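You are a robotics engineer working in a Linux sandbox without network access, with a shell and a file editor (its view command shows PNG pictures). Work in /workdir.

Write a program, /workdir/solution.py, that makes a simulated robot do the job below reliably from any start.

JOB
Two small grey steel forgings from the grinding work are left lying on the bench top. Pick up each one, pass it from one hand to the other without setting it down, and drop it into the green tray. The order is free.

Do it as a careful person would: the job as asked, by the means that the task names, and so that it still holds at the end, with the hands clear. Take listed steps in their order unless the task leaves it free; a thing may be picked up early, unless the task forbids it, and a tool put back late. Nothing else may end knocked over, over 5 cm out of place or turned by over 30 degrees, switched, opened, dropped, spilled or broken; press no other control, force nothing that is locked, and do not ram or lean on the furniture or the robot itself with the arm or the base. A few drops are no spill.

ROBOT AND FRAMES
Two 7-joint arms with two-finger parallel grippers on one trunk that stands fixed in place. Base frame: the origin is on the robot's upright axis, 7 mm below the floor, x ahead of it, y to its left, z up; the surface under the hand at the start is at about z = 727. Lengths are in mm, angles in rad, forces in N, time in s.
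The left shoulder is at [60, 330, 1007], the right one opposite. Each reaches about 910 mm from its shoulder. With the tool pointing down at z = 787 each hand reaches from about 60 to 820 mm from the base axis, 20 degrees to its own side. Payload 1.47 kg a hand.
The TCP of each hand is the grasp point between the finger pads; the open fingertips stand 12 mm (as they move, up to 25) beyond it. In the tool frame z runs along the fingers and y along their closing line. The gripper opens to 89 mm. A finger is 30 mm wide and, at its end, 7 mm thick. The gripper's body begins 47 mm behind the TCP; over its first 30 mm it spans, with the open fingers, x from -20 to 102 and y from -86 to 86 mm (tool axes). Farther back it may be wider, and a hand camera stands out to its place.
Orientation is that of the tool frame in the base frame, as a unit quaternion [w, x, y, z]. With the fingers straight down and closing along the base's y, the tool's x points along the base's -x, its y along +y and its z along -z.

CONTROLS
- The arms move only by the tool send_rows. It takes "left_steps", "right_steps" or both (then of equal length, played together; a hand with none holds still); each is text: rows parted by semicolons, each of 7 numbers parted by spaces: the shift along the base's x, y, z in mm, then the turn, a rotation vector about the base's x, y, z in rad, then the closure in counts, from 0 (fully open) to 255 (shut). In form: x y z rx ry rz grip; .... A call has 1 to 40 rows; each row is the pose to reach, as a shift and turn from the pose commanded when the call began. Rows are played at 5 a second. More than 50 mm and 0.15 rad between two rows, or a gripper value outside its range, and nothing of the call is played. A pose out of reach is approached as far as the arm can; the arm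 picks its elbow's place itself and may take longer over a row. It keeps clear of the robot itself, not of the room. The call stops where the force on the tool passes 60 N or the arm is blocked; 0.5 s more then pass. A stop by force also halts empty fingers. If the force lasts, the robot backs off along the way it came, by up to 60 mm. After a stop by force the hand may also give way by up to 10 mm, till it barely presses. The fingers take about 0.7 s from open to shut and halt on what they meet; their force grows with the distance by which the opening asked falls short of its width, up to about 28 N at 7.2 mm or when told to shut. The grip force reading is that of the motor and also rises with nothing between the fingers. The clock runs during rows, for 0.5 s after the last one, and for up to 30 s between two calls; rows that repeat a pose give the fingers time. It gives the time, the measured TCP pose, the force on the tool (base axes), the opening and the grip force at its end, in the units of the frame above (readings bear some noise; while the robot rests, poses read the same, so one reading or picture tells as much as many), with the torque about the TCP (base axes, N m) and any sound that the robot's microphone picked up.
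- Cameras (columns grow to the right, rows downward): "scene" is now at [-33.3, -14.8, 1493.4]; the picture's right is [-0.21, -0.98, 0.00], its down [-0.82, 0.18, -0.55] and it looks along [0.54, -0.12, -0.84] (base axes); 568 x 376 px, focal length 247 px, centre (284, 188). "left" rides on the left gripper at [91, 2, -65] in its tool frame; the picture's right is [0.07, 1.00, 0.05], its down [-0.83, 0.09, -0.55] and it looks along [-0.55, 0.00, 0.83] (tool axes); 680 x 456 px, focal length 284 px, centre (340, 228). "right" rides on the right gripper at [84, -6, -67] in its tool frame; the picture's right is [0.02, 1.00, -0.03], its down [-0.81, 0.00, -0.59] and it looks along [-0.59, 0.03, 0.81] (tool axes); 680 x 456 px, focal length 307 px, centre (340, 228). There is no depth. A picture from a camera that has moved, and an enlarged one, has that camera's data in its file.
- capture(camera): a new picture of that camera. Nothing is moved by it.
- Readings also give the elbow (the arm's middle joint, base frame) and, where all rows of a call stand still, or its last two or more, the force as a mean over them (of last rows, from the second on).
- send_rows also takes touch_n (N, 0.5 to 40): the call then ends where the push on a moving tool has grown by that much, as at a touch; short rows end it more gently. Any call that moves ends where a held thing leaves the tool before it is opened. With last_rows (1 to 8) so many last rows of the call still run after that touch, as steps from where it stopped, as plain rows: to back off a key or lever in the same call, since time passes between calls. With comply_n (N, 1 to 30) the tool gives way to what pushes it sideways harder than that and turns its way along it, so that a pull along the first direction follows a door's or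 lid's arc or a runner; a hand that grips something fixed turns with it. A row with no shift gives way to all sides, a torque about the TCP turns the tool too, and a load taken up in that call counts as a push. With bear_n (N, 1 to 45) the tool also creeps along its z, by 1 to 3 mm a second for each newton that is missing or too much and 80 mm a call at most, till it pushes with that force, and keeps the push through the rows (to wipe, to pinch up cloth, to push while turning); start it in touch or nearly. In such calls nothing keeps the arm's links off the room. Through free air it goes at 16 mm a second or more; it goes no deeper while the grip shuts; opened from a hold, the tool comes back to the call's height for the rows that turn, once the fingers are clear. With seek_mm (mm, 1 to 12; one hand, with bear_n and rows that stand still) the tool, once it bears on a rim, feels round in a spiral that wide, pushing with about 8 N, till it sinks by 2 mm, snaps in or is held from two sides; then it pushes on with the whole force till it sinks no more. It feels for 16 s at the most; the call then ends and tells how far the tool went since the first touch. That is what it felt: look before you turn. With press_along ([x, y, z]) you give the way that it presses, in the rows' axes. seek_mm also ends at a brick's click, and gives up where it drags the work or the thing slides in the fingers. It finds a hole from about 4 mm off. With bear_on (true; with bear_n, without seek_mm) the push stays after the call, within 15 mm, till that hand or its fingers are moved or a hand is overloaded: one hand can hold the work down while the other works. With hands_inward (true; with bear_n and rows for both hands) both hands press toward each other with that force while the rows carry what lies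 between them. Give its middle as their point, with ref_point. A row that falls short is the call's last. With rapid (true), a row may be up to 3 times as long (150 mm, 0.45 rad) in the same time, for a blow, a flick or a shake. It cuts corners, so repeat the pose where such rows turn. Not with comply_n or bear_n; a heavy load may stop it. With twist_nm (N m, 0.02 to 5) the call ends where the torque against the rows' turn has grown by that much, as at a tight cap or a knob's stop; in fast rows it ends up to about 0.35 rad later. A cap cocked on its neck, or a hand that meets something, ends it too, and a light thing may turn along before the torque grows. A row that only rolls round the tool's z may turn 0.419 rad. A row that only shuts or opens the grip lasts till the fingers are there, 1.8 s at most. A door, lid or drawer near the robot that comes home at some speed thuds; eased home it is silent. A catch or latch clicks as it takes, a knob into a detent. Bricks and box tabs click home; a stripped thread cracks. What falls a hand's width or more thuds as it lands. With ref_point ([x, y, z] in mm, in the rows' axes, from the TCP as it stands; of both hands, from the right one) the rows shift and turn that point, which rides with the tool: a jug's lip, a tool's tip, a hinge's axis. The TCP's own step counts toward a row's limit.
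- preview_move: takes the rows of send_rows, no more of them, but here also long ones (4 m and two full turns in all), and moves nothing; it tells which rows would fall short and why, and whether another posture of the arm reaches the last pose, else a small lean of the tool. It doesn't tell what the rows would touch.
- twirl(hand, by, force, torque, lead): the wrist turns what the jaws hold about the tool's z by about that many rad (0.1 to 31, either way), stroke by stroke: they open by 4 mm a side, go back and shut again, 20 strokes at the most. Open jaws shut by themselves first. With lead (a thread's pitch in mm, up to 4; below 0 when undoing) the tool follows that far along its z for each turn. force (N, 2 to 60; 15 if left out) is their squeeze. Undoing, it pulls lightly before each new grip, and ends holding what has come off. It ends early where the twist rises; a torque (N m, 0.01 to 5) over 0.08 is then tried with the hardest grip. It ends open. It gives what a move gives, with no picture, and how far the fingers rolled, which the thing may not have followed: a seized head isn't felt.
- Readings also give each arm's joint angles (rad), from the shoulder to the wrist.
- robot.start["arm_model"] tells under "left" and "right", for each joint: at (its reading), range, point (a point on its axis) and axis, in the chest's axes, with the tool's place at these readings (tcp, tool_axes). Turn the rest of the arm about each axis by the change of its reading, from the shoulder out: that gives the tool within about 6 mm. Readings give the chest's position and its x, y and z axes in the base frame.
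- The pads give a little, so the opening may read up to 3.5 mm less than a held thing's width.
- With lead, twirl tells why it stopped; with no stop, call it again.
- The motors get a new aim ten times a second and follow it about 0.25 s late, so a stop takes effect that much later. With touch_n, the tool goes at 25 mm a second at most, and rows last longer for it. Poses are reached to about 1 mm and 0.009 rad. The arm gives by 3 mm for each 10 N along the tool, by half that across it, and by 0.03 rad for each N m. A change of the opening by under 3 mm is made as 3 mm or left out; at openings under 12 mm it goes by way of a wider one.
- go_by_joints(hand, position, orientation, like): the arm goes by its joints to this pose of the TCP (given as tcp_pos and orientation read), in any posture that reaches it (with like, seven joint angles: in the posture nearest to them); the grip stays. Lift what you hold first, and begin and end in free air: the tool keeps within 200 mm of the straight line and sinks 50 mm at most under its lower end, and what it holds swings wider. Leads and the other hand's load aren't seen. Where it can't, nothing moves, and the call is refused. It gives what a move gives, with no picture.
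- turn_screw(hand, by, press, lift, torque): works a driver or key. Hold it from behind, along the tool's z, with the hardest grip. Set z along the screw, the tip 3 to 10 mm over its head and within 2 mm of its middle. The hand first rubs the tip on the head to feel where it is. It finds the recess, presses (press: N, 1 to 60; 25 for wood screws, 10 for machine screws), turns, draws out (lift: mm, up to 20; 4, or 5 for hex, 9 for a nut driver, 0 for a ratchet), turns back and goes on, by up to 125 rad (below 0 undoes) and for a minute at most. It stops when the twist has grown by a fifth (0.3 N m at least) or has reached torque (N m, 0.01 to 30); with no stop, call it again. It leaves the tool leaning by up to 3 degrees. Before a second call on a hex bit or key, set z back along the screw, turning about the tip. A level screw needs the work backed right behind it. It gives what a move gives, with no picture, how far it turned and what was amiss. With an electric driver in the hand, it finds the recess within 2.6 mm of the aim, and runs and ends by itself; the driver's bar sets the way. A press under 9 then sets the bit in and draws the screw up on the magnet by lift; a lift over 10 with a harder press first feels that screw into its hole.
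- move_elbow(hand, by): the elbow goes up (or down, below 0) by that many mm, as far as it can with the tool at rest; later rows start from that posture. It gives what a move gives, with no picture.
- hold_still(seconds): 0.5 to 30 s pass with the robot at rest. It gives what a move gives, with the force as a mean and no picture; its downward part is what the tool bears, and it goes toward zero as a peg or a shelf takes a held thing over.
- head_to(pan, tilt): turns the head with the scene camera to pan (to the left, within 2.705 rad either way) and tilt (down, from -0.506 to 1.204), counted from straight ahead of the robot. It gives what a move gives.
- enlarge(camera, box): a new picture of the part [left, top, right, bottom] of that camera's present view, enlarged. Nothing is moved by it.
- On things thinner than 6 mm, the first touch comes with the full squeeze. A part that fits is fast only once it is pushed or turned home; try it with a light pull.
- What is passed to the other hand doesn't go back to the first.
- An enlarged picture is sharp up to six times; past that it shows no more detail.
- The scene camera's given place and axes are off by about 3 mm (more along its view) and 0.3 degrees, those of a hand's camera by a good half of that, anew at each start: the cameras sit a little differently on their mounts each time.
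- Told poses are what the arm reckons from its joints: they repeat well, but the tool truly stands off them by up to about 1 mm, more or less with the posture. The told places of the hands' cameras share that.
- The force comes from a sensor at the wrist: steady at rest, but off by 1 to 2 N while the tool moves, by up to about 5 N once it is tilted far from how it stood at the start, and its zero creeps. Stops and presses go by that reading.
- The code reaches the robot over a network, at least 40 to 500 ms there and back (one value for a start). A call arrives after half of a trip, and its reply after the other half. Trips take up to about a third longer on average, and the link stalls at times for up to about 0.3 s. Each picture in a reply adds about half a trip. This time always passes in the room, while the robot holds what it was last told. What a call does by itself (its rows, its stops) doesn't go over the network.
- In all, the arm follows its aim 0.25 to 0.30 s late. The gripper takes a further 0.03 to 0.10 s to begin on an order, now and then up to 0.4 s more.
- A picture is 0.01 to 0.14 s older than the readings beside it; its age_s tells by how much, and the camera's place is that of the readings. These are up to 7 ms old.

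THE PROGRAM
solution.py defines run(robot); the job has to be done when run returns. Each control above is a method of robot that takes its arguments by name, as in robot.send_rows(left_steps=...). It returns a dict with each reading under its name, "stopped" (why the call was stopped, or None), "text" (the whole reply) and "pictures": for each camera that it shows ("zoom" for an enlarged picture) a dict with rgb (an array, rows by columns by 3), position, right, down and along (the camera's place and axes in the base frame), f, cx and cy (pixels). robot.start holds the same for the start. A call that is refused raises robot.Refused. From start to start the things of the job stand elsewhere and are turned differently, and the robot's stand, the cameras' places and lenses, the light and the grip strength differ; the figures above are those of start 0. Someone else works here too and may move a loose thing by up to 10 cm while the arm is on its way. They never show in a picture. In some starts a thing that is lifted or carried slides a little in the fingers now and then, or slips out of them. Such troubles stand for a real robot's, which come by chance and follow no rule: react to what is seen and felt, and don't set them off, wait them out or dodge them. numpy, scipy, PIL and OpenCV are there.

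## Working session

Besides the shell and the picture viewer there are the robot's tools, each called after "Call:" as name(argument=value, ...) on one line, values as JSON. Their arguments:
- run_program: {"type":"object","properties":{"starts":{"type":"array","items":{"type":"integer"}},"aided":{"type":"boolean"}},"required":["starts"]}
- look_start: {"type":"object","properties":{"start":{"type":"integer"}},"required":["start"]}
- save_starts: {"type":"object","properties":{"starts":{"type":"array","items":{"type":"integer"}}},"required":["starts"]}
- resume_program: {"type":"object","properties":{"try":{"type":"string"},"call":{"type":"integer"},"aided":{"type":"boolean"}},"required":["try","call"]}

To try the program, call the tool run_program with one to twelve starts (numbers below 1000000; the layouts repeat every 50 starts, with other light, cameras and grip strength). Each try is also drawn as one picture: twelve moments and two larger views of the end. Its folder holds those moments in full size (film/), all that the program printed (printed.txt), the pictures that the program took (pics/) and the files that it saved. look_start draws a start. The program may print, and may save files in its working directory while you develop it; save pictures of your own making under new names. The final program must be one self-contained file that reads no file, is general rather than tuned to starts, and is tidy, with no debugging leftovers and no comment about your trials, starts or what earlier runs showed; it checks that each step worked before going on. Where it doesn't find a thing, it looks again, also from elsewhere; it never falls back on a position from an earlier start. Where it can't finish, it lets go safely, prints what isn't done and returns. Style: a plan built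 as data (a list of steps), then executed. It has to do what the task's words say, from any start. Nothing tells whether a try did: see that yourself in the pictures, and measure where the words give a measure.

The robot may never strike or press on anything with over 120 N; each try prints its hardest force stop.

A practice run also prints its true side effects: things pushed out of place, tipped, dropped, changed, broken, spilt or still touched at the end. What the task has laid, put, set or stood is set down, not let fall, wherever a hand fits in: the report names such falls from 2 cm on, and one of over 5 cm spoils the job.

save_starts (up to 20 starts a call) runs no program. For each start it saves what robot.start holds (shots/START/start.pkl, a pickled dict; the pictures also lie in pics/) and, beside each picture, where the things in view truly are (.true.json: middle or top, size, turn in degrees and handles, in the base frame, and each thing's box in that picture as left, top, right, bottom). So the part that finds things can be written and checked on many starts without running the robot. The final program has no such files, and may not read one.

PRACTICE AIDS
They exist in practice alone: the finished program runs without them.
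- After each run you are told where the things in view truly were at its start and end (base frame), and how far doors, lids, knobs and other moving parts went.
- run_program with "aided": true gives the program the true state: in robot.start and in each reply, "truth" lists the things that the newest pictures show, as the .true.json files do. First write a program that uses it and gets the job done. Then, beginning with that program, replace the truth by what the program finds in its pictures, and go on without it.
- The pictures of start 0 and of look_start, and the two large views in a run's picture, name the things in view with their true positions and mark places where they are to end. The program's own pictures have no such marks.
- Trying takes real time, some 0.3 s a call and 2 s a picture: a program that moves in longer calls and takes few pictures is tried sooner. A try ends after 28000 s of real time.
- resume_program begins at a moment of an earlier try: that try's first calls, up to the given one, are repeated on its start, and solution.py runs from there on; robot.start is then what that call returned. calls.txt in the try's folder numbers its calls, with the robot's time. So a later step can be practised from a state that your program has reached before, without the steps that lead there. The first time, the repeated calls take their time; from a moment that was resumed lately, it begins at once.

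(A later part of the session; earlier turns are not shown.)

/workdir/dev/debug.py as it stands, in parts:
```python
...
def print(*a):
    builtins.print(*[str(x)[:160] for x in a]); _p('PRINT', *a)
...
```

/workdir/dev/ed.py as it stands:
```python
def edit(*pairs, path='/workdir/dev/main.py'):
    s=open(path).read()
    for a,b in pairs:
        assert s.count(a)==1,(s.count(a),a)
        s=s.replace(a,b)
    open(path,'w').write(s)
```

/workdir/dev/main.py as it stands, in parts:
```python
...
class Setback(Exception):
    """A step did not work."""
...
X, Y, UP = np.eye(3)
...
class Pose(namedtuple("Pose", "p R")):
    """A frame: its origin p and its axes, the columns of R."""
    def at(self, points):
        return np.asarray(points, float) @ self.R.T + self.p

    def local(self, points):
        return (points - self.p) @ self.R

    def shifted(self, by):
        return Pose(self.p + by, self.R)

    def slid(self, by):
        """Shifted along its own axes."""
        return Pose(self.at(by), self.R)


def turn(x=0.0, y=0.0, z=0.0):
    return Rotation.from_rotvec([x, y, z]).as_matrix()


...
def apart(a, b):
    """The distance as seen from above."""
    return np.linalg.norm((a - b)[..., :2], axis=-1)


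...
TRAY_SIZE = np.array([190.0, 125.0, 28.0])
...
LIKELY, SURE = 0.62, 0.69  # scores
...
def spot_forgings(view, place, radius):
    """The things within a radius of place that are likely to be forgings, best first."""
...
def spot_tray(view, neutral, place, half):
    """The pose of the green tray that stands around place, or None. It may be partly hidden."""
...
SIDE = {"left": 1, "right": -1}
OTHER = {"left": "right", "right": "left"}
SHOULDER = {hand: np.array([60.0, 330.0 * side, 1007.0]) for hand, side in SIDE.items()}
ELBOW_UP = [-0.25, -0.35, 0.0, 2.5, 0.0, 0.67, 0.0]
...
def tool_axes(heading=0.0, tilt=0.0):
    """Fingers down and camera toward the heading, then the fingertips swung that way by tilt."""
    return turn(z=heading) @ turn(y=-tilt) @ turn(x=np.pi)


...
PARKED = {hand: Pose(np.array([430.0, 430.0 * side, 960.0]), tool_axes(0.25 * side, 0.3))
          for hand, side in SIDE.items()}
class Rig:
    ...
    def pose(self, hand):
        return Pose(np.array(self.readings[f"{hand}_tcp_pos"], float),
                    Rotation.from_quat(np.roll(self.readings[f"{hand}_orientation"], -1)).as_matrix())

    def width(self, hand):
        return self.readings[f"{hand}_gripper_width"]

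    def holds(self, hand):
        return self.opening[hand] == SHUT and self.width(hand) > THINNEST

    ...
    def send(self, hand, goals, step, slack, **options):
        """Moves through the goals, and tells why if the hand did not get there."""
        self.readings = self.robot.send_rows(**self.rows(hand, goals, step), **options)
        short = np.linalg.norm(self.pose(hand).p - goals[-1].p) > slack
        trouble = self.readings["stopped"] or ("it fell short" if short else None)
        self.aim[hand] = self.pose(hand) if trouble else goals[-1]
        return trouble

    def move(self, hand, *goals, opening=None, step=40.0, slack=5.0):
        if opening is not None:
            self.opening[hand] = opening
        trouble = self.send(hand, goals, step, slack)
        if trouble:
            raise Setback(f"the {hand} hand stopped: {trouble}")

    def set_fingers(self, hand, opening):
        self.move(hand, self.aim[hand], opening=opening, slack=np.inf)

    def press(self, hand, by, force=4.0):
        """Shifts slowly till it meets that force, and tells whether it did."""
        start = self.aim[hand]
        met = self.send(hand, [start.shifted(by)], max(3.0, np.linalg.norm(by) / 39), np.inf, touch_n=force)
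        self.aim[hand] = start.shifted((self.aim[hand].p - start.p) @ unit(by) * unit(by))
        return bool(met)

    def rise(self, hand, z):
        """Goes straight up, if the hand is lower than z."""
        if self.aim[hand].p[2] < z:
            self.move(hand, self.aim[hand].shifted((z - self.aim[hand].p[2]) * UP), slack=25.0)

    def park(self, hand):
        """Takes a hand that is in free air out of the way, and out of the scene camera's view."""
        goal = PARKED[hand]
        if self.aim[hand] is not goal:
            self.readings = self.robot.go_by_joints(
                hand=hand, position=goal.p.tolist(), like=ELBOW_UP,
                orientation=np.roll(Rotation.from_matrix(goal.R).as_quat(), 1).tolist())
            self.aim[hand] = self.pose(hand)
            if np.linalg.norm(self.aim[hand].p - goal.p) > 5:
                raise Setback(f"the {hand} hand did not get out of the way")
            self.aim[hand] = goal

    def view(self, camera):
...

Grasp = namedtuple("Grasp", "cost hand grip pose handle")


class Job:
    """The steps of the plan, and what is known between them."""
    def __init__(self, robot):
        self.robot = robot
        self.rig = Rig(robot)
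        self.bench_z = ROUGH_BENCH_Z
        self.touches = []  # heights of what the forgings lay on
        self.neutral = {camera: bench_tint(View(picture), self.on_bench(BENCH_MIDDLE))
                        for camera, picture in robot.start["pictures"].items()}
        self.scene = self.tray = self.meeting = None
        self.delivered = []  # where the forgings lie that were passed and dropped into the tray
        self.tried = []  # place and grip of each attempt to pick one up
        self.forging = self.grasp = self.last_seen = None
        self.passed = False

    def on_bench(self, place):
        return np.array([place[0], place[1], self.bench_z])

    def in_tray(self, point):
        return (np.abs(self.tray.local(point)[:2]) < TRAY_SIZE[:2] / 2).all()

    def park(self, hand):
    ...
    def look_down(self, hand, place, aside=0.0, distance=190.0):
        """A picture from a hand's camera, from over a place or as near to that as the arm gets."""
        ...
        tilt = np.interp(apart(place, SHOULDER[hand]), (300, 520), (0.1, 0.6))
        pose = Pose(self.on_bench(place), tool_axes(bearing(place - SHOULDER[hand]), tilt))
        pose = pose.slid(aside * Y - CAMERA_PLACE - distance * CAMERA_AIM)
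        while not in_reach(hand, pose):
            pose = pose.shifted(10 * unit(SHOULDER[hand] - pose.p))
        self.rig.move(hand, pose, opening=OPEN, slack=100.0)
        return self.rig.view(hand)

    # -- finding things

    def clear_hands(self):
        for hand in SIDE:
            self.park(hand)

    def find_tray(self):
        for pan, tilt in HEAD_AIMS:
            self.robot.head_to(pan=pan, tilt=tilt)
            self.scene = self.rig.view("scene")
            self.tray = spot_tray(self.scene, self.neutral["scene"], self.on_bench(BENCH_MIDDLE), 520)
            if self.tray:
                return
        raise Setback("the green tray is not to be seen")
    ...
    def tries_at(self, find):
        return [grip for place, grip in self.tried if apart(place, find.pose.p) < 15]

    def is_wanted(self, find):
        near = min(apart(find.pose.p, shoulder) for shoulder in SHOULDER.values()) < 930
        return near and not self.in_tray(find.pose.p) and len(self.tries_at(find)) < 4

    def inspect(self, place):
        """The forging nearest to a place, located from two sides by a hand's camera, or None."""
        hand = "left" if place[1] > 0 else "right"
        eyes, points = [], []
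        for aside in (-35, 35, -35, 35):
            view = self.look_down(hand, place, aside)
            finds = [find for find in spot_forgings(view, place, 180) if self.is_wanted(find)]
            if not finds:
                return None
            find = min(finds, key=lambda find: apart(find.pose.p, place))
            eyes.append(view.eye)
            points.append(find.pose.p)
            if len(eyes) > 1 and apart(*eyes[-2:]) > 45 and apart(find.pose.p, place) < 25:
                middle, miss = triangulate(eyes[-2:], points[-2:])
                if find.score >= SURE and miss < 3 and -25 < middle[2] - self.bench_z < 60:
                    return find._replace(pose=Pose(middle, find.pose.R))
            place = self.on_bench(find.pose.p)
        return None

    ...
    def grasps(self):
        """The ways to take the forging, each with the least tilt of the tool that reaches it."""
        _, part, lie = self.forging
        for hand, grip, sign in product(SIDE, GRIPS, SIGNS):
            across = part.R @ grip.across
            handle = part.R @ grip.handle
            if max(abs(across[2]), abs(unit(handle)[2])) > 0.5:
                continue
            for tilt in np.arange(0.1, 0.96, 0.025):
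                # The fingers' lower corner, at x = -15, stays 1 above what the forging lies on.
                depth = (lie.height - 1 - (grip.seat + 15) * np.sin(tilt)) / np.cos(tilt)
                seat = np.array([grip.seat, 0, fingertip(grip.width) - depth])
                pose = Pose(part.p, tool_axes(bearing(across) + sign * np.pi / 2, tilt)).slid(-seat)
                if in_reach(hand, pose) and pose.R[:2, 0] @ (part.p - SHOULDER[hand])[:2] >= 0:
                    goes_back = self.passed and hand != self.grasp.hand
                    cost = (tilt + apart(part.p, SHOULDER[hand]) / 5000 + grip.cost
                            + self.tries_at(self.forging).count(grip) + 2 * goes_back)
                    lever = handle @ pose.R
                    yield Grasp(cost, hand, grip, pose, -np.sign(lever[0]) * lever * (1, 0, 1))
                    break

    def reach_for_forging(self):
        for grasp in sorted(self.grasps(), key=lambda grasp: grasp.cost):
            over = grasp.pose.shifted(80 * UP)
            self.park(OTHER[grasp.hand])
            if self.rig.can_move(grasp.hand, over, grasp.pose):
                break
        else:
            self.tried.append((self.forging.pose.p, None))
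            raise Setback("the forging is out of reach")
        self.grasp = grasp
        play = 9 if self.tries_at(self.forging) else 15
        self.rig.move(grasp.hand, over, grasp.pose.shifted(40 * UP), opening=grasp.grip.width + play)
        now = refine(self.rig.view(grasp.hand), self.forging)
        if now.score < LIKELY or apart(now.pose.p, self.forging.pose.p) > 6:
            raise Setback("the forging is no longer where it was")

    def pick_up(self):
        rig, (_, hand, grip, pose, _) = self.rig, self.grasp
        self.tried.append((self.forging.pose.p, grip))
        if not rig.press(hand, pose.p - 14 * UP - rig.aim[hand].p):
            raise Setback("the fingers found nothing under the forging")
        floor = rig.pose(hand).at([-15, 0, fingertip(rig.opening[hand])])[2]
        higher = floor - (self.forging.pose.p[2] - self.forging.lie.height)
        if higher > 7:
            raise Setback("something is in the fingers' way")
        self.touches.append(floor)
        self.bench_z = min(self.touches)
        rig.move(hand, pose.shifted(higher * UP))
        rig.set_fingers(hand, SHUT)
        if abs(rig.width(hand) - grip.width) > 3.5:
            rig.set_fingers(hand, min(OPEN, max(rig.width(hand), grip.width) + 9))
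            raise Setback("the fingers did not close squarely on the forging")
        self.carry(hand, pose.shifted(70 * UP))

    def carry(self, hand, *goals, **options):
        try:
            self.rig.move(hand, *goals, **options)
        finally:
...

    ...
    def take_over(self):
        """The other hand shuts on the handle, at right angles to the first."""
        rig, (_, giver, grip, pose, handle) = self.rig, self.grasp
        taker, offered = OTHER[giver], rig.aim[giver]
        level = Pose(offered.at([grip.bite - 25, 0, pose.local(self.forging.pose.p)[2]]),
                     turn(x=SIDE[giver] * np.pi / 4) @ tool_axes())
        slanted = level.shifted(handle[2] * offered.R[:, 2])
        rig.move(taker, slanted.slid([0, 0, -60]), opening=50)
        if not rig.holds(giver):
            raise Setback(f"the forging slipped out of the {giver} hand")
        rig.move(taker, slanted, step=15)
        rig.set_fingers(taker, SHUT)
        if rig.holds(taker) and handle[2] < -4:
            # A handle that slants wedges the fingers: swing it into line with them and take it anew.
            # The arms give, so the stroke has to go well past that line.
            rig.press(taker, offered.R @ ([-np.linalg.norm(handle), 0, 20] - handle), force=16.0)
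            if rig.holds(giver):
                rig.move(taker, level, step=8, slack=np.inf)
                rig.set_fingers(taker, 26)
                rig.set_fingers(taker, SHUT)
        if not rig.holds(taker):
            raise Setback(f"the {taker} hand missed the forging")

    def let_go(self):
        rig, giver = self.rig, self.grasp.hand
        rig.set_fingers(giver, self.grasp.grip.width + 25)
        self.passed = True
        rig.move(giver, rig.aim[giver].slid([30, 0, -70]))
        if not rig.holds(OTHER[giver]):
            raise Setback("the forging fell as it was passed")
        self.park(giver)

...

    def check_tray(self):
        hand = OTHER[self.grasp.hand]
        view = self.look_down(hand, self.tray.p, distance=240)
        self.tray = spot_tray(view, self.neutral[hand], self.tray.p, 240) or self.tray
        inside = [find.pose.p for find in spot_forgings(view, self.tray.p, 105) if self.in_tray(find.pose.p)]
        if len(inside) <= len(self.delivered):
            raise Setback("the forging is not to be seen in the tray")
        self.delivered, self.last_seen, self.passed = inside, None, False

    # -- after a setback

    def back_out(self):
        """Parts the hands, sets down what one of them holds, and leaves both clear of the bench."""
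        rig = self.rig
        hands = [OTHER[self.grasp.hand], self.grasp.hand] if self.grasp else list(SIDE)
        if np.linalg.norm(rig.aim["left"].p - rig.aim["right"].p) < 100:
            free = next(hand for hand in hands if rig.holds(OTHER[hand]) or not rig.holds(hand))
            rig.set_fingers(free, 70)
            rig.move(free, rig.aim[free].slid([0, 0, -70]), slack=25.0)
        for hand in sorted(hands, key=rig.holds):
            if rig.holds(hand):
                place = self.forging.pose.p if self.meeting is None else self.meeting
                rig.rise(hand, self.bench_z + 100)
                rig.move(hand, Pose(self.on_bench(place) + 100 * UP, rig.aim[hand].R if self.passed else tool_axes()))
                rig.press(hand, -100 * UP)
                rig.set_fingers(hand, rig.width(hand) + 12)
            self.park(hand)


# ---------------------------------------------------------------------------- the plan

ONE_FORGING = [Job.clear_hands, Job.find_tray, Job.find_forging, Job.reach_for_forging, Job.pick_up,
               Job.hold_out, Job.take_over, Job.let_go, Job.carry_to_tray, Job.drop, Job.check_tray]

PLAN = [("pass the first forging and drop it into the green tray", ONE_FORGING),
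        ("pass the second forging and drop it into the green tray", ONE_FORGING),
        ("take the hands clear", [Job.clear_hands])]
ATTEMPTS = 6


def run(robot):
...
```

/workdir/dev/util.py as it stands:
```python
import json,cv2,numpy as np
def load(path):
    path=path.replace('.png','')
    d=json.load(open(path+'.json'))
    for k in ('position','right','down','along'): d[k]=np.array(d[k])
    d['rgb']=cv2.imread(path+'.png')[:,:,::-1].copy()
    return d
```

```bash
cd /workdir && sed -n 30,47p runs/011_start29/log.txt | cut -c1-700; echo; grep -n "take_over" -A16 runs/011_start28/log.txt | cut -c1-220 | head -24
```

```text
  #15 44.5 send_rows right [761.5  -3.  749.3] w 88.8 26.0 F [-0.1, -0.1, -0.1]  
        T in right [-10.5   0.8  20. ] ('rocke', [758.0, -4.0, 727.0], 4.0, 7)
  #16 45.8 send_rows right [761.8  -3.2 818. ] w 88.8 26.0 F [0.0, 0.0, -0.6]  
        T in right [-10.6   0.7  19.6] ('rocke', [758.0, -4.0, 796.0], 4.0, 7)
      floor 720.1 stereo 719.3
hold_out
  #17 51.5 send_rows right [412.7   3.6 837.1] w 88.8 26.0 F [0.2, 0.4, -1.0]  
        T in right [-10.8  -0.3  19.4] ('rocke', [413.0, 25.0, 831.0], -87.0, 71)
      meeting [412.   24.  720.1]
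take_over
  #18 54.1 send_rows left [411.6  84.5 902.2] w 50.0 26.0 F [0.5, -0.1, -0.1]  
        T in right [-10.7   0.4  19.6] ('rocke', [412.0, 25.0, 831.0], -87.0, 71)
  #19 55.9 send_rows left [411.7  42.3 859.2] w 50.0 26.0 F [0.1, 0.1, 0.1]  
        T in left [ 0.3 -7.7 32.2] in right [-10.7   0.4  19.6]
  #20 57.3 send_rows left [411.8  43.1 859.4] w 14.8 26.0 F [0.6, 2.7, 0.5]  
        T in left [ 0.2 -7.  34.3] in right [-10.2   0.4  20. ] ('rocke', [412.0, 24.0, 830.0], -88.0, 65)
  #21 60.2 send_rows left [411.6  53.7 851.1] w 11.2 26.0 F [0.6, 1.8, 0.8] stopped in row 10 (left hand): the force on the tool changed by as much as was asked; the commanded pose now lies on the row's line, as far along as t [('stopped in row 10 (left hand)', "the force on the tool changed by as much as was asked; the commanded pose now lies on the row's line, as far along as the tool got")]
        T in left [ 0.5 -0.7 35.2] in right [-10.4  -0.5  21.1] ('rocke', [412.0, 29.0, 826.0], -90.0, 44)

39:take_over
40-  #18 58.5 send_rows right [543.7  30.1 908.1] w 25.9 49.9 F [-0.1, 0.2, 0.5]  
41-        T in left [-8.5  1.  20.2] ('rocke', [545.0, 92.0, 836.0], 90.0, 69)
42-  #19 60.3 send_rows right [544.1  72.8 865.5] w 25.9 49.9 F [0.0, 0.0, 0.6]  
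43-        T in left [-8.5  1.  20.2] in right [ 1.1  7.4 34.4]
44-  #20 61.8 send_rows right [544.7  70.2 865.4] w 25.9 12.7 F [-0.1, -2.5, 0.6]  
45-        T in left [-9.2  0.1 20.4] in right [ 0.4  3.7 37.6] ('rocke', [545.0, 94.0, 836.0], 90.0, 56)
46-  #21 64.6 send_rows right [541.6  59.7 856.9] w 25.9 11.3 F [-1.7, 6.8, 10.9]  
47-        T in left [-8.5  0.4 20.3] in right [ 0.6 -0.2 37.6] ('rocke', [542.0, 87.0, 831.0], 91.0, 44)
48-  #22 66.1 send_rows right [544.8  66.5 862.1] w 25.9 11.3 F [-0.2, -2.4, 2.4]  
49-        T in left [-8.6  0.3 20.2] in right [ 0.3 -0.2 37.2] ('rocke', [545.0, 93.0, 836.0], 91.0, 45)
50-  #23 68.2 send_rows right [543.6  68.5 861.1] w 25.9 26.4 F [-0.4, -0.1, 0.1]  
51-        T in left [-8.5  0.9 20.1] in right [ 1.4  1.2 34.4] ('rocke', [545.0, 92.0, 836.0], 91.0, 45)
52-  #24 69.5 send_rows right [543.7  68.  860.6] w 25.9 10.8 F [-0.4, -1.0, -0.1]  
53-        T in left [-8.6  0.9 20.7] in right [ 1.4  0.4 34.4]
54-let_go
55-  #25 70.8 send_rows left [544.  112.5 844.5] w 51.1 10.8 F [-0.2, -0.1, 0.0]  
--
118:take_over
119-  #53 146.7 send_rows left [551.9 126.7 907.8] w 51.1 25.9 F [-0.5, -0.3, -0.2]  
120-        T in right [-7.4  0.3 19.5]
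121-  #54 148.6 send_rows left [551.7  83.9 865. ] w 51.1 25.9 F [-0.2, -0.3, 0.1]  
122-        T in left [ 0.2 -6.5 36. ] in right [-7.3  0.2 19.4]
123-  #55 150.1 send_rows left [551.6  85.  864.6] w 13.2 25.9 F [0.0, 1.9, 0.2]  
```

```bash
cd /workdir && sed -n 60,135p runs/011_start75/log.txt | cut -c1-220
```

```text
back_out
  #27 69.8 go_by_joints right [ 429.8 -430.5  960.1] w 11.2 51.2 F [0.2, 0.1, -0.2]  
        T in left [-2.3 -0.4 34.6] ('rocke', [530.0, 72.0, 819.0], -91.0, 45)
  #28 70.9 send_rows left [532.1  72.1 810.3] w 11.2 51.2 F [-0.1, 0.3, -0.4]  
        T in left [-2.1 -0.2 34.2] ('rocke', [530.0, 48.0, 786.0], -91.0, 45)
  #29 75.7 send_rows left [532.7  72.1 756.5] w 11.2 51.2 F [0.0, 0.3, 0.9] stopped in row 21 (left hand): the force on the tool changed by as much as was asked; the commanded pose now lies on the row's line, as far alon
        T in left [-1.8 -0.4 34.4] ('rocke', [531.0, 48.0, 732.0], -91.0, 45)
  #30 76.8 send_rows left [532.3  72.2 756.1] w 23.2 51.2 F [-0.3, 0.4, -0.3]  
        T in left [-2.4 -2.9 34.1] ('rocke', [530.0, 50.0, 730.0], -90.0, 38)
  #31 78.1 send_rows left [531.2  72.4 839.6] w 23.2 51.2 F [-0.3, 0.4, 0.0]  
        T ('rocke', [526.0, 58.0, 718.0], -97.0, 7)
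  #32 80.3 go_by_joints left [429.9 430.2 960.2] w 23.2 51.2 F [0.2, -0.2, 0.0]  
clear_hands
find_tray
  #33 81.5 head_to right [ 430.2 -430.1  960.1] w 23.2 51.2 F [0.2, -0.1, 0.1]  
  #34 capture scene 
      spot_tray 0.3s [ 327.5 -142.5  710.4] 147 
find_forging
  #35 85.2 send_rows left [518.7 117.5 795. ] w 88.8 51.2 F [0.2, 0.0, 0.2]  
  #36 capture left 
      spot_forgings 5.5s 0.79F [525.4  57.  717.9] -97 0.79 0.43 0.38 0.55 0.29 0.34 0.40 0.36
  #37 92.2 send_rows left [478.4  44.8 795.1] w 88.8 51.2 F [-0.3, 0.3, 0.1]  
  #38 capture left 
      spot_forgings 5.4s 0.73F [526.7  58.3 717.9] -96 0.73 0.52 0.52 0.40 0.48 0.47 0.48 0.32
      triangulate 0.0s (array([526.1,  57.9, 721.6]), np.float64(0.49983137586859966)) 
reach_for_forging
  #39 98.9 send_rows left [477.5  44.3 841.2] w 88.8 51.2 F [0.0, 0.3, 0.3]  
  #40 102.5 go_by_joints left [430.  430.7 960. ] w 88.8 51.2 F [0.1, 0.1, -0.1]  
  #41 preview_move  every row is in reach
  #42 106.5 send_rows right [527.3  64.8 781.6] w 88.8 41.2 F [0.1, -0.1, 0.1]  
  #43 capture right 
      refine 0.4s 0.77F [526.1  64.4 721.6] -96 
PRINT Setback: the forging is no longer where it was
back_out
  #44 108.3 send_rows right [526.9  64.3 840. ] w 88.8 41.2 F [-0.2, 0.0, -0.4]  
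  #45 110.6 go_by_joints right [ 429.8 -430.6  960.6] w 88.8 41.2 F [0.0, 0.1, -0.2]  
clear_hands
find_tray
  #46 111.7 head_to right [ 430.3 -430.3  960.6] w 88.8 41.2 F [0.1, 0.0, -0.2]  
  #47 capture scene 
      spot_tray 0.3s [ 327.5 -140.   710.4] 147 
find_forging
  #48 115.6 send_rows left [514.5 105.  795.6] w 88.8 41.2 F [0.1, 0.7, 0.0]  
  #49 capture left 
      spot_forgings 5.3s 0.79F [526.1  57.  717.9] -97 0.79 0.41 0.30 0.38 0.32 0.34 0.37 0.52
  #50 122.2 send_rows left [478.9  44.5 795.6] w 88.8 41.2 F [0.5, 0.6, 0.2]  
  #51 capture left 
      spot_forgings 5.3s 0.63F [527.   59.6 717.9] 83 0.63 0.52 0.53 0.40 0.49 0.45 0.29 0.49
      triangulate 0.0s (array([526.6,  58.4, 724.6]), np.float64(0.5048926976919337)) 
  #52 128.8 send_rows left [514.1 106.7 795.8] w 88.8 41.2 F [-0.7, 0.1, -0.1]  
  #53 capture left 
      spot_forgings 5.1s 0.79F [525.7  57.  717.9] -97 0.79 0.39 0.30 0.34 0.32 0.36 0.52 0.44
      triangulate 0.0s (array([526.4,  58.5, 724.9]), np.float64(0.1180631055292981)) 
reach_for_forging
  #54 135.3 send_rows left [514.1 107.2 840. ] w 88.8 41.2 F [-0.5, 0.4, 0.0]  
  #55 138.3 go_by_joints left [430.2 430.8 959.8] w 88.8 41.2 F [-0.1, 0.2, -0.3]  
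  #56 preview_move  every row is in reach
  #57 142.4 send_rows right [527.5  65.8 784.5] w 88.8 41.2 F [0.1, 0.1, 0.0]  
  #58 capture right 
      refine 0.4s 0.78F [526.4  66.3 724.9] -97 
PRINT Setback: the forging is no longer where it was
back_out
  #59 144.3 send_rows right [527.3  65.9 840.7] w 88.8 41.2 F [0.1, -0.2, 0.1]  
  #60 146.4 go_by_joints right [ 429.4 -429.9  959.5] w 88.8 41.2 F [0.2, 0.0, 0.1]  
clear_hands
find_tray
  #61 147.6 head_to right [ 429.8 -430.4  960.4] w 88.8 41.2 F [0.0, 0.0, -0.2]  
  #62 capture scene 
      spot_tray 0.3s [ 327.5 -140.   710.4] 147 
find_forging
  #63 152.1 send_rows left [514.  107.4 795.4] w 88.8 41.2 F [-0.2, 0.2, 0.4]  
  #64 capture left 
      spot_forgings 5.5s 0.79F [525.5  57.2 717.9] -97 0.79 0.38 0.30 0.35 0.51 0.37 0.32 0.32
  #65 159.7 send_rows left [478.4  44.8 795.4] w 88.8 41.2 F [-0.3, 0.5, 0.3]  
  #66 capture left 
      spot_forgings 5.4s 0.73F [525.9  58.5 717.9] -96 0.73 0.53 0.53 0.50 0.40 0.46 0.53 0.49
```

```bash
cd /workdir && python - <<'E'
import glob,json,re,ast,numpy as np
H={}
for f in glob.glob('shots/*/pics/*scene.true.json'):
    d=json.load(open(f)); L=d if isinstance(d,list) else d.get('things',d)
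    for t in L:
        if 'size' in t: H.setdefault(re.sub(r'\d+','',t['name']),[]).append(t['size'])
for k,v in H.items(): print(k,len(v),np.min(v,0),np.max(v,0))
for d in sorted(glob.glob('runs/0[01]*')):
    try: L=open(d+'/log.txt').read()
    except: continue
    T=[ast.literal_eval(x) for x in re.findall(r"\('(?:rocke|green)'.*?\)",L)]
    if not T: continue
    z=min(t[1][2] for t in T if t[0]=='rocke')
    P=[]
    for t in T:
        if (t[0]=='green' or t[1][2]<z+2) and all(np.hypot(t[1][0]-p[1][0],t[1][1]-p[1][1])>8 or p[0]!=t[0] for p in P): P.append(t)
    print(d,[(p[0][0],int(p[1][0]),int(p[1][1])) for p in P])
E
grep -h -B3 -A1 "0.6[25][sS]" runs/011_start2[79]/log.txt | cut -c1-250
```

```text
rocker forging 56 [53. 26. 15.] [53. 26. 15.]
green tray for ground parts 28 [190. 125.  28.] [190. 125.  28.]
flat file 25 [250.  25.  25.] [250.  25.  25.]
taped finger guard 98 [40. 21. 16.] [40. 21. 16.]
blue tray for rough parts 28 [190. 125.  28.] [190. 125.  28.]
spanner 22 [174.  30.   9.] [174.  30.   9.]
blackened wad of tape 53 [28. 26. 16.] [34. 30. 18.]
mobile phone 12 [ 75. 160.   9.] [ 75. 160.   9.]
orange tape roll 9 [72. 70. 24.] [72. 70. 24.]
brown tape roll 3 [89. 87. 48.] [89. 87. 48.]
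runs/006_start1 [('r', 795, 243), ('g', 406, -188), ('r', 769, 134)]
runs/006_start2 [('r', 789, 57), ('g', 344, -120), ('r', 749, -26)]
runs/006_start3 [('r', 798, 33), ('g', 421, -101), ('r', 785, -60)]
runs/006_start4 [('r', 819, 65), ('g', 294, -211), ('r', 757, -29)]
runs/006_start5 [('r', 777, 69), ('g', 361, -167), ('r', 755, -36)]
runs/007_start10 [('g', 323, -57), ('r', 712, 35)]
runs/007_start11 [('r', 774, 182), ('g', 530, -229), ('r', 733, 92)]
runs/007_start12 [('r', 812, 162), ('g', 337, -68), ('r', 771, 72)]
runs/007_start13 [('r', 758, 157), ('g', 359, -92), ('r', 743, 62)]
runs/007_start14 [('r', 743, 190), ('g', 318, 90), ('r', 719, 95)]
runs/007_start15 [('r', 802, 202), ('g', 560, -196), ('r', 762, 98)]
runs/007_start16 [('r', 761, 173), ('g', 299, -23), ('r', 740, 71)]
runs/007_start18 [('r', 788, 80), ('g', 321, -5), ('r', 737, -16)]
runs/007_start7 [('r', 768, 163), ('g', 285, -4), ('r', 738, 66)]
runs/007_start9 [('r', 816, 166), ('g', 445, -181), ('r', 778, 67)]
runs/008_start4 [('r', 819, 65), ('g', 294, -211), ('r', 757, -29)]
runs/008_start9 [('r', 816, 166), ('g', 445, -181), ('r', 778, 67)]
runs/009_start19 [('g', 556, -220), ('r', 758, 93), ('r', 777, 181)]
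runs/010_start20 [('g', 441, -85), ('r', 786, 69), ('r', 819, 163), ('g', 442, -99)]
runs/010_start21 [('g', 323, -176), ('r', 752, -66), ('r', 783, 31)]
runs/010_start22 [('g', 369, -231), ('r', 714, 34), ('r', 757, 125), ('r', 702, 55)]
runs/010_start23 [('g', 362, -99), ('r', 748, 25), ('r', 798, 122), ('r', 713, 44)]
runs/010_start24 [('g', 335, -105), ('r', 770, -85), ('r', 805, 8)]
runs/010_start25 [('g', 323, -148), ('r', 749, -15), ('r', 789, 94)]
runs/011_start26 [('g', 385, -83), ('r', 730, 53), ('r', 772, 157)]
runs/011_start27 [('g', 338, -119), ('r', 734, -44), ('r', 778, 38), ('r', 693, 29)]
runs/011_start28 [('g', 327, 28), ('r', 738, -34), ('r', 789, 68)]
runs/011_start29 [('g', 335, -253), ('r', 758, -3), ('r', 793, 83), ('r', 409, 10)]
runs/011_start70 [('g', 441, -85), ('r', 786, 69), ('r', 819, 163)]
runs/011_start75 [('g', 323, -148), ('r', 749, -15), ('r', 789, 94), ('r', 526, 58)]
  #31 81.9 send_rows left [316.9 -89.7 848.4] w 88.9 51.5 F [0.0, -0.1, 0.3]  
  #32 capture left 
      spot_tray 0.1s [ 337.5 -120.   713. ] 149 
      spot_forgings 4.6s 0.80F [ 367.4 -135.6  720.5] 77; 0.62s [410.8 -87.1 726. ] -30 0.80 0.34 0.48 0.35 0.41 0.62 0.61 0.56
clear_hands
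--
      spot_tray 0.3s [ 340. -245.  727.] 11 
find_forging
  #5 enlarge scene 
      spot_forgings 8.1s 0.84F [754.8  -2.4 734.5] 3; 0.79F [788.6  84.3 734.5] -43; 0.66S [607.5   9.7 740. ] 154; 0.65S [569.8  32.7 740. ] 157 0.84 0.79 0.44 0.66 0.55 0.65 0.56 0.57
  #6 22.0 send_rows right [708.9  15.  812.4] w 88.8 88.8 F [0.2, -0.2, 0.0]  
--
  #62 148.9 send_rows left [ 315.7 -223.2  854.6] w 88.8 51.2 F [0.2, -0.1, -0.2]  
  #63 capture left 
      spot_tray 0.1s [ 332.5 -252.5  719.9] 11 
      spot_forgings 4.2s 0.86F [ 368.9 -248.6  727.4] -94; 0.65S [ 346.  -181.4  732.9] -162 0.86 0.51 0.49 0.36 0.44 0.47 0.65 0.34
clear_hands
--
      spot_tray 0.3s [ 342.5 -247.5  719.9] 11 
find_forging
  #67 enlarge scene 
      spot_forgings 7.2s 0.79F [796.4  84.7 727.4] -43; 0.66S [614.4   9.3 732.9] 154; 0.65S [579.8  30.5 732.9] 157 0.79 0.48 0.57 0.66 0.65 0.56 0.55 0.53
  #68 169.5 send_rows left [774.4 128.4 804.1] w 88.8 51.2 F [0.1, -0.4, -0.1]  
```

```bash
cd /workdir && python dev/brief.py runs/010_start22 runs/010_start23; grep -n -B8 -A3 "\[702.0, 55" runs/010_start22/log.txt | cut -c1-200 | head -30;  grep -n -B8 -A3 "\[713.0, 44" runs/010_start23/log.txt | cut -c1-200 | head -30
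```

```text
010_start22 
    (.85F .84F) (.91F .89F) (.90F .74f) r(.84F) L26 t0.10 dz-0.3 h[-9 0 20] w13.3/1N c[-1 -0 35] T(.79F) 
    (.83F) (.91F) (.92F .63f) r(.87F) L26 t0.10 dz-0.1 h[-9 -1 20] 
   !! hold_out Setback: the left hand stopped: it fell short 
    (.81F) (.85F) r(.81F) L26 t0.10 dz-1.1 h[-8 -1 20] w11.1/3N c[-1 1 36] T(.82F .75F)
010_start23 
    (.84F .72f) (.89F .86F) (.90F .72f) r(.86F) L26 t0.25 dz0.0 h[-9 0 19] w15.6/1N w14.0/2N w14.0/1N c[-1 0 34] T(.80F) 
    (.71f .63f) (.91F) (.90F .65f) r(.90F) L26 t0.28 dz-2.6 h[-9 -1 20] 
   !! hold_out Setback: the left hand stopped: it fell short 
    (.76F) (.89F) r(.84F) L26 t0.10 dz-0.4 h[-9 -0 19] w13.3/1N c[-0 -0 35] T(.82F .78F)
108-        T in left [-9.2 -0.7 19.5] ('rocke', [722.0, 95.0, 812.0], 9.0, 17)
109-PRINT Setback: the left hand stopped: it fell short
110-back_out
111-  #49 119.4 send_rows left [711.5  55.8 823.4] w 25.9 88.8 F [0.3, -0.3, -0.9]  
112-        T in left [-8.5 -0.3 19.4] ('rocke', [703.0, 56.0, 804.0], 1.0, 13)
113-  #50 125.4 send_rows left [713.1  55.4 752. ] w 25.9 88.8 F [0.4, 0.2, 0.3] stopped in row 27 (left hand): the force on the tool changed by as much as was asked; the commanded pose now lies on th
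114-        T in left [-9.2  0.2 20. ] ('rocke', [704.0, 55.0, 732.0], 2.0, 13)
115-  #51 126.4 send_rows left [712.   55.4 751.8] w 38.1 88.8 F [0.5, -0.1, -0.4]  
116:        T in left [-10.1   0.2  21.8] ('rocke', [702.0, 55.0, 730.0], 1.0, 4)
117-  #52 127.7 send_rows left [712.5  55.8 853.7] w 38.1 88.8 F [0.1, 0.2, -0.4]  
118-  #53 130.6 go_by_joints left [429.5 430.2 959.6] w 38.1 88.8 F [0.3, 0.7, -0.4]  
119-clear_hands
114-        T in left [-9.1 -1.2 19.6] ('rocke', [774.0, 109.0, 809.0], -17.0, 15)
115-PRINT Setback: the left hand stopped: it fell short
116-back_out
117-  #52 128.5 send_rows left [722.9  43.9 823.9] w 26.1 88.5 F [0.0, 0.1, -0.8]  
118-        T in left [-9.  -0.1 19.9] ('rocke', [714.0, 44.0, 804.0], 1.0, 22)
119-  #53 134.2 send_rows left [724.9  43.2 757.4] w 26.1 88.5 F [-0.6, 0.0, 0.2] stopped in row 26 (left hand): the force on the tool changed by as much as was asked; the commanded pose now lies on t
120-        T in left [-9.1 -0.9 20.3] ('rocke', [716.0, 44.0, 737.0], 0.0, 22)
121-  #54 135.2 send_rows left [724.   43.3 757.4] w 37.8 88.5 F [-0.1, 0.5, 0.0]  
122:        T in left [-11.2  -0.8  26.3] ('rocke', [713.0, 44.0, 731.0], 2.0, 7)
123-  #55 136.6 send_rows left [722.3  44.2 843.6] w 37.8 88.5 F [0.1, 0.0, 0.1]  [('left hand out of reach, approached as far as the arm can', 'row 3 (row 3: the arm is stretched; short by 11.0 mm an
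124-  #56 140.2 go_by_joints left [430.1 430.  959.9] w 37.8 88.5 F [-0.1, 0.0, 0.1]  
125-clear_hands
```

```bash
cd /workdir && cat dev/data.py; ls dev; ls shots | tr '\n' ' '; nproc; ls runs/007_start10/pics | head -50
```

```text
import glob,json,re,os,numpy as np
from util import load
def runs():
    for d in sorted(glob.glob('/workdir/runs/00[67]_start*')):
        T=json.load(open(d+'/truth0.json'))
        P=sorted(glob.glob(d+'/pics/*.png'))[3:]
        F=[t for t in T if 'forging' in t['name']]
        tray=[t for t in T if 'green tray' in t['name']][0]
        n=7 if '006_' in d else 8
        per=[P[4+k*n:4+(k+1)*n] for k in range(2)] if len(P)>=4+2*n else []
        yield dict(d=d,T=T,F=F,tray=tray,zt=tray['foot_top_z'][0],scene=P[0],zooms=P[1:4],per=per)
aided1.py
brief.py
data.py
debug.py
ed.py
kin.py
lib0.py
main.py
pics.py
rend.py
slides.py
util.py
v2.py
vision.py
0 1 10 11 12 13 14 15 16 17 18 19 2 20 21 22 23 24 25 26 27 28 29 3 4 5 6 7 8 9 2
000_left.json
000_left.png
000_right.json
000_right.png
000_scene.json
000_scene.png
005_scene.json
005_scene.png
006_zoom.json
006_zoom.png
007_zoom.json
007_zoom.png
008_zoom.json
008_zoom.png
011_left.json
011_left.png
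013_left.json
013_left.png
020_left.json
020_left.png
021_right.json
021_right.png
022_zoom.json
022_zoom.png
028_scene.json
028_scene.png
030_right.json
030_right.png
036_right.json
036_right.png
039_left.json
039_left.png
041_left.json
041_left.png
048_left.json
048_left.png
049_right.json
049_right.png
050_zoom.json
050_zoom.png
056_scene.json
056_scene.png
058_right.json
058_right.png
064_right.json
064_right.png
```

```bash
cd /workdir/dev && python - <<'E'
from ed import edit
s=open('main.py').read()
i=s.index("    def check_tray(self):")
s=s[:i]+'''    def check_tray(self):
        """Counts a forging that has been passed as delivered, if it shows in the tray."""
        for aside in (0, -60, 60):
            if self.stage != PASSED:
                return
            hand = OTHER[self.grasp.hand]
            view = self.look_down(hand, self.tray.p, aside, distance=240)
            self.tray = spot_tray(view, self.neutral[hand], self.tray.p, 240) or self.tray
            inside = [find.pose.p for find in spot_forgings(view, self.tray.p, 105)
                      if find.score >= SURE and self.in_tray(find.pose.p, margin=-5)]
            if len(inside) > len(self.delivered):
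                self.delivered = inside[:len(self.delivered) + 1]
                self.stage, self.last_seen = UNTOUCHED, None


# ---------------------------------------------------------------------------- the plan

# The first steps also take stock after a setback, when the list is gone through anew.
ONE_FORGING = [Job.clear_hands, Job.find_tray, Job.check_tray,
               Job.find_forging, Job.reach_for_forging, Job.pick_up,
               Job.hold_out, Job.take_over, Job.let_go,
               Job.carry_to_tray, Job.drop, Job.check_tray]

PLAN = [("pass one forging and drop it into the green tray", ONE_FORGING, lambda job: len(job.delivered) >= 1),
        ("pass the other and drop it into the green tray", ONE_FORGING, lambda job: len(job.delivered) >= 2),
        ("take the hands clear", [Job.clear_hands], lambda job: all(map(job.rig.is_parked, SIDE)))]
ATTEMPTS = 7


def run(robot):
    job = Job(robot)
    for goal, steps, reached in PLAN:
        for _ in range(ATTEMPTS):
            try:
                for step in steps:
                    if not reached(job):
                        step(job)
            except (Setback, robot.Refused) as setback:
                print(f"Setback: {setback}")
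        print(f"{'Done' if reached(job) else 'Not done'}: {goal}")
'''
open('main.py','w').write(s)
edit(
('''        self.aim[hand] = self.pose(hand) if trouble else goals[-1]
        return trouble
''','''        self.aim[hand] = goals[-1]
        if trouble:  # either hand may have given way
            self.aim = {hand: self.pose(hand) for hand in SIDE}
        return trouble
'''),
('''    def park(self, hand):
        """Takes a hand that is in free air out of the way, and out of the scene camera's view."""
        goal = PARKED[hand]
        if self.aim[hand] is not goal:
            self.readings = self.robot.go_by_joints(
                hand=hand, position=goal.p.tolist(), like=ELBOW_UP,
                orientation=np.roll(Rotation.from_matrix(goal.R).as_quat(), 1).tolist())
            self.aim[hand] = self.pose(hand)
            if np.linalg.norm(self.aim[hand].p - goal.p) > 5:
                raise Setback(f"the {hand} hand did not get out of the way")
            self.aim[hand] = goal
''','''    def is_parked(self, hand):
        return np.linalg.norm(self.aim[hand].p - PARKED[hand].p) < 5

    def park(self, hand):
        """Takes a hand that is in free air out of the way, and out of the scene camera's view."""
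        if not self.is_parked(hand):
            self.readings = self.robot.go_by_joints(
                hand=hand, position=PARKED[hand].p.tolist(), like=ELBOW_UP,
                orientation=np.roll(Rotation.from_matrix(PARKED[hand].R).as_quat(), 1).tolist())
            self.aim[hand] = self.pose(hand)
            if not self.is_parked(hand):
                raise Setback(f"the {hand} hand did not get out of the way")
            self.aim[hand] = PARKED[hand]
'''),
('''Grasp = namedtuple("Grasp", "cost hand grip pose handle")
''','''Grasp = namedtuple("Grasp", "cost hand grip pose handle")
UNTOUCHED, LIFTED, PASSED = range(3)  # how far the present forging has come
'''),
('''        self.passed = False

    def on_bench''','''        self.stage = UNTOUCHED

    def on_bench'''),
('''    def in_tray(self, point):
        return (np.abs(self.tray.local(point)[:2]) < TRAY_SIZE[:2] / 2).all()
''','''    def in_tray(self, point, margin):
        return (np.abs(self.tray.local(point)[:2]) < TRAY_SIZE[:2] / 2 + margin).all()
'''),
('''    # -- finding things

    def clear_hands(self):
        for hand in SIDE:
            self.park(hand)
''','''    # -- freeing the hands

    def set_down(self, hand):
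        rig = self.rig
        place = self.on_bench(self.forging.pose.p if self.meeting is None else self.meeting)
        rig.rise(hand, self.bench_z + 100)
        rig.move(hand, Pose(place + 100 * UP, tool_axes() if hand == self.grasp.hand else rig.aim[hand].R), slack=50.0)
        rig.press(hand, -100 * UP)
        rig.set_fingers(hand, rig.width(hand) + 12)
        self.last_seen = place

    def clear_hands(self):
        """Parts the hands, sets down what one of them still holds, and parks both."""
        rig = self.rig
        if np.linalg.norm(rig.aim["left"].p - rig.aim["right"].p) < 100:
            free = OTHER[self.grasp.hand] if rig.holds(self.grasp.hand) else self.grasp.hand
            rig.set_fingers(free, 70)
            rig.move(free, rig.aim[free].slid([0, 0, -70]), slack=25.0)
        for hand in sorted(SIDE, key=rig.holds):
            if rig.holds(hand):
                self.set_down(hand)
            self.park(hand)

    # -- finding things
'''),
('''        near = min(apart(find.pose.p, shoulder) for shoulder in SHOULDER.values()) < 930
        return near and not self.in_tray(find.pose.p) and len(self.tries_at(find)) < 4
''','''        """What lies in the tray stays there, unless it fell in before it was passed."""
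        place = find.pose.p
        near = min(apart(place, shoulder) for shoulder in SHOULDER.values()) < 930
        fallen = self.stage == LIFTED and all(apart(place, other) > 30 for other in self.delivered)
        return near and (fallen or not self.in_tray(place, margin=10)) and len(self.tries_at(find)) < 4
'''),
("(-35, 35, -35, 35)","(-50, 50, -50, 50)"),
("apart(*eyes[-2:]) > 45","apart(*eyes[-2:]) > 60"),
("goes_back = self.passed and hand != self.grasp.hand","changes_hand = self.stage != UNTOUCHED and hand != self.grasp.hand"),
("+ 2 * goes_back)","+ 2 * changes_hand)"),
("self.forging.pose.p) > 6:","self.forging.pose.p) > 10:"),
("if higher > 7:","if higher > 8:"),
('''        self.carry(hand, pose.shifted(70 * UP))
''','''        self.stage = LIFTED
        self.carry(hand, pose.shifted(70 * UP))
'''),
('''        taker, offered = OTHER[giver], rig.aim[giver]
        level = Pose(offered.at([grip.bite - 25, 0, pose.local(self.forging.pose.p)[2]]),
                     turn(x=SIDE[giver] * np.pi / 4) @ tool_axes())
        slanted = level.shifted(handle[2] * offered.R[:, 2])
''','''        taker, offered = OTHER[giver], rig.aim[giver]
        level = np.array([grip.bite - 25, 0, pose.local(self.forging.pose.p)[2]])  # in the giving tool
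        slanted = Pose(offered.at(level + handle * UP), turn(x=SIDE[giver] * np.pi / 4) @ tool_axes())
'''),
("rig.move(taker, level, step=8, slack=np.inf)","rig.move(taker, Pose(rig.aim[giver].at(level), slanted.R), step=8, slack=np.inf)"),
('''        self.passed = True
        rig.move(giver, rig.aim[giver].slid([30, 0, -70]))
''','''        self.stage = PASSED
        rig.move(giver, rig.aim[giver].slid([30, 0, -70]), slack=25.0)
'''),
)
E
sed -i 's/^Job.back_out = .*/Job.set_down = (lambda f: lambda job, hand: (_p("set_down"), f(job, hand)))(Job.set_down)/' debug.py
grep -n "passed" main.py
```

```text
440:        self.delivered = []  # where the forgings lie that were passed and dropped into the tray
515:        """What lies in the tray stays there, unless it fell in before it was passed."""
656:            raise Setback("the forging fell as it was passed")
692:        """Counts a forging that has been passed as delivered, if it shows in the tray."""
```

```bash
cd /workdir && cat dev/main.py dev/debug.py > solution.py && python -c "import ast;ast.parse(open('solution.py').read())" && python -m pyflakes dev/main.py 2>/dev/null; awk 'length>120' dev/main.py
```

```text
(no output)
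```

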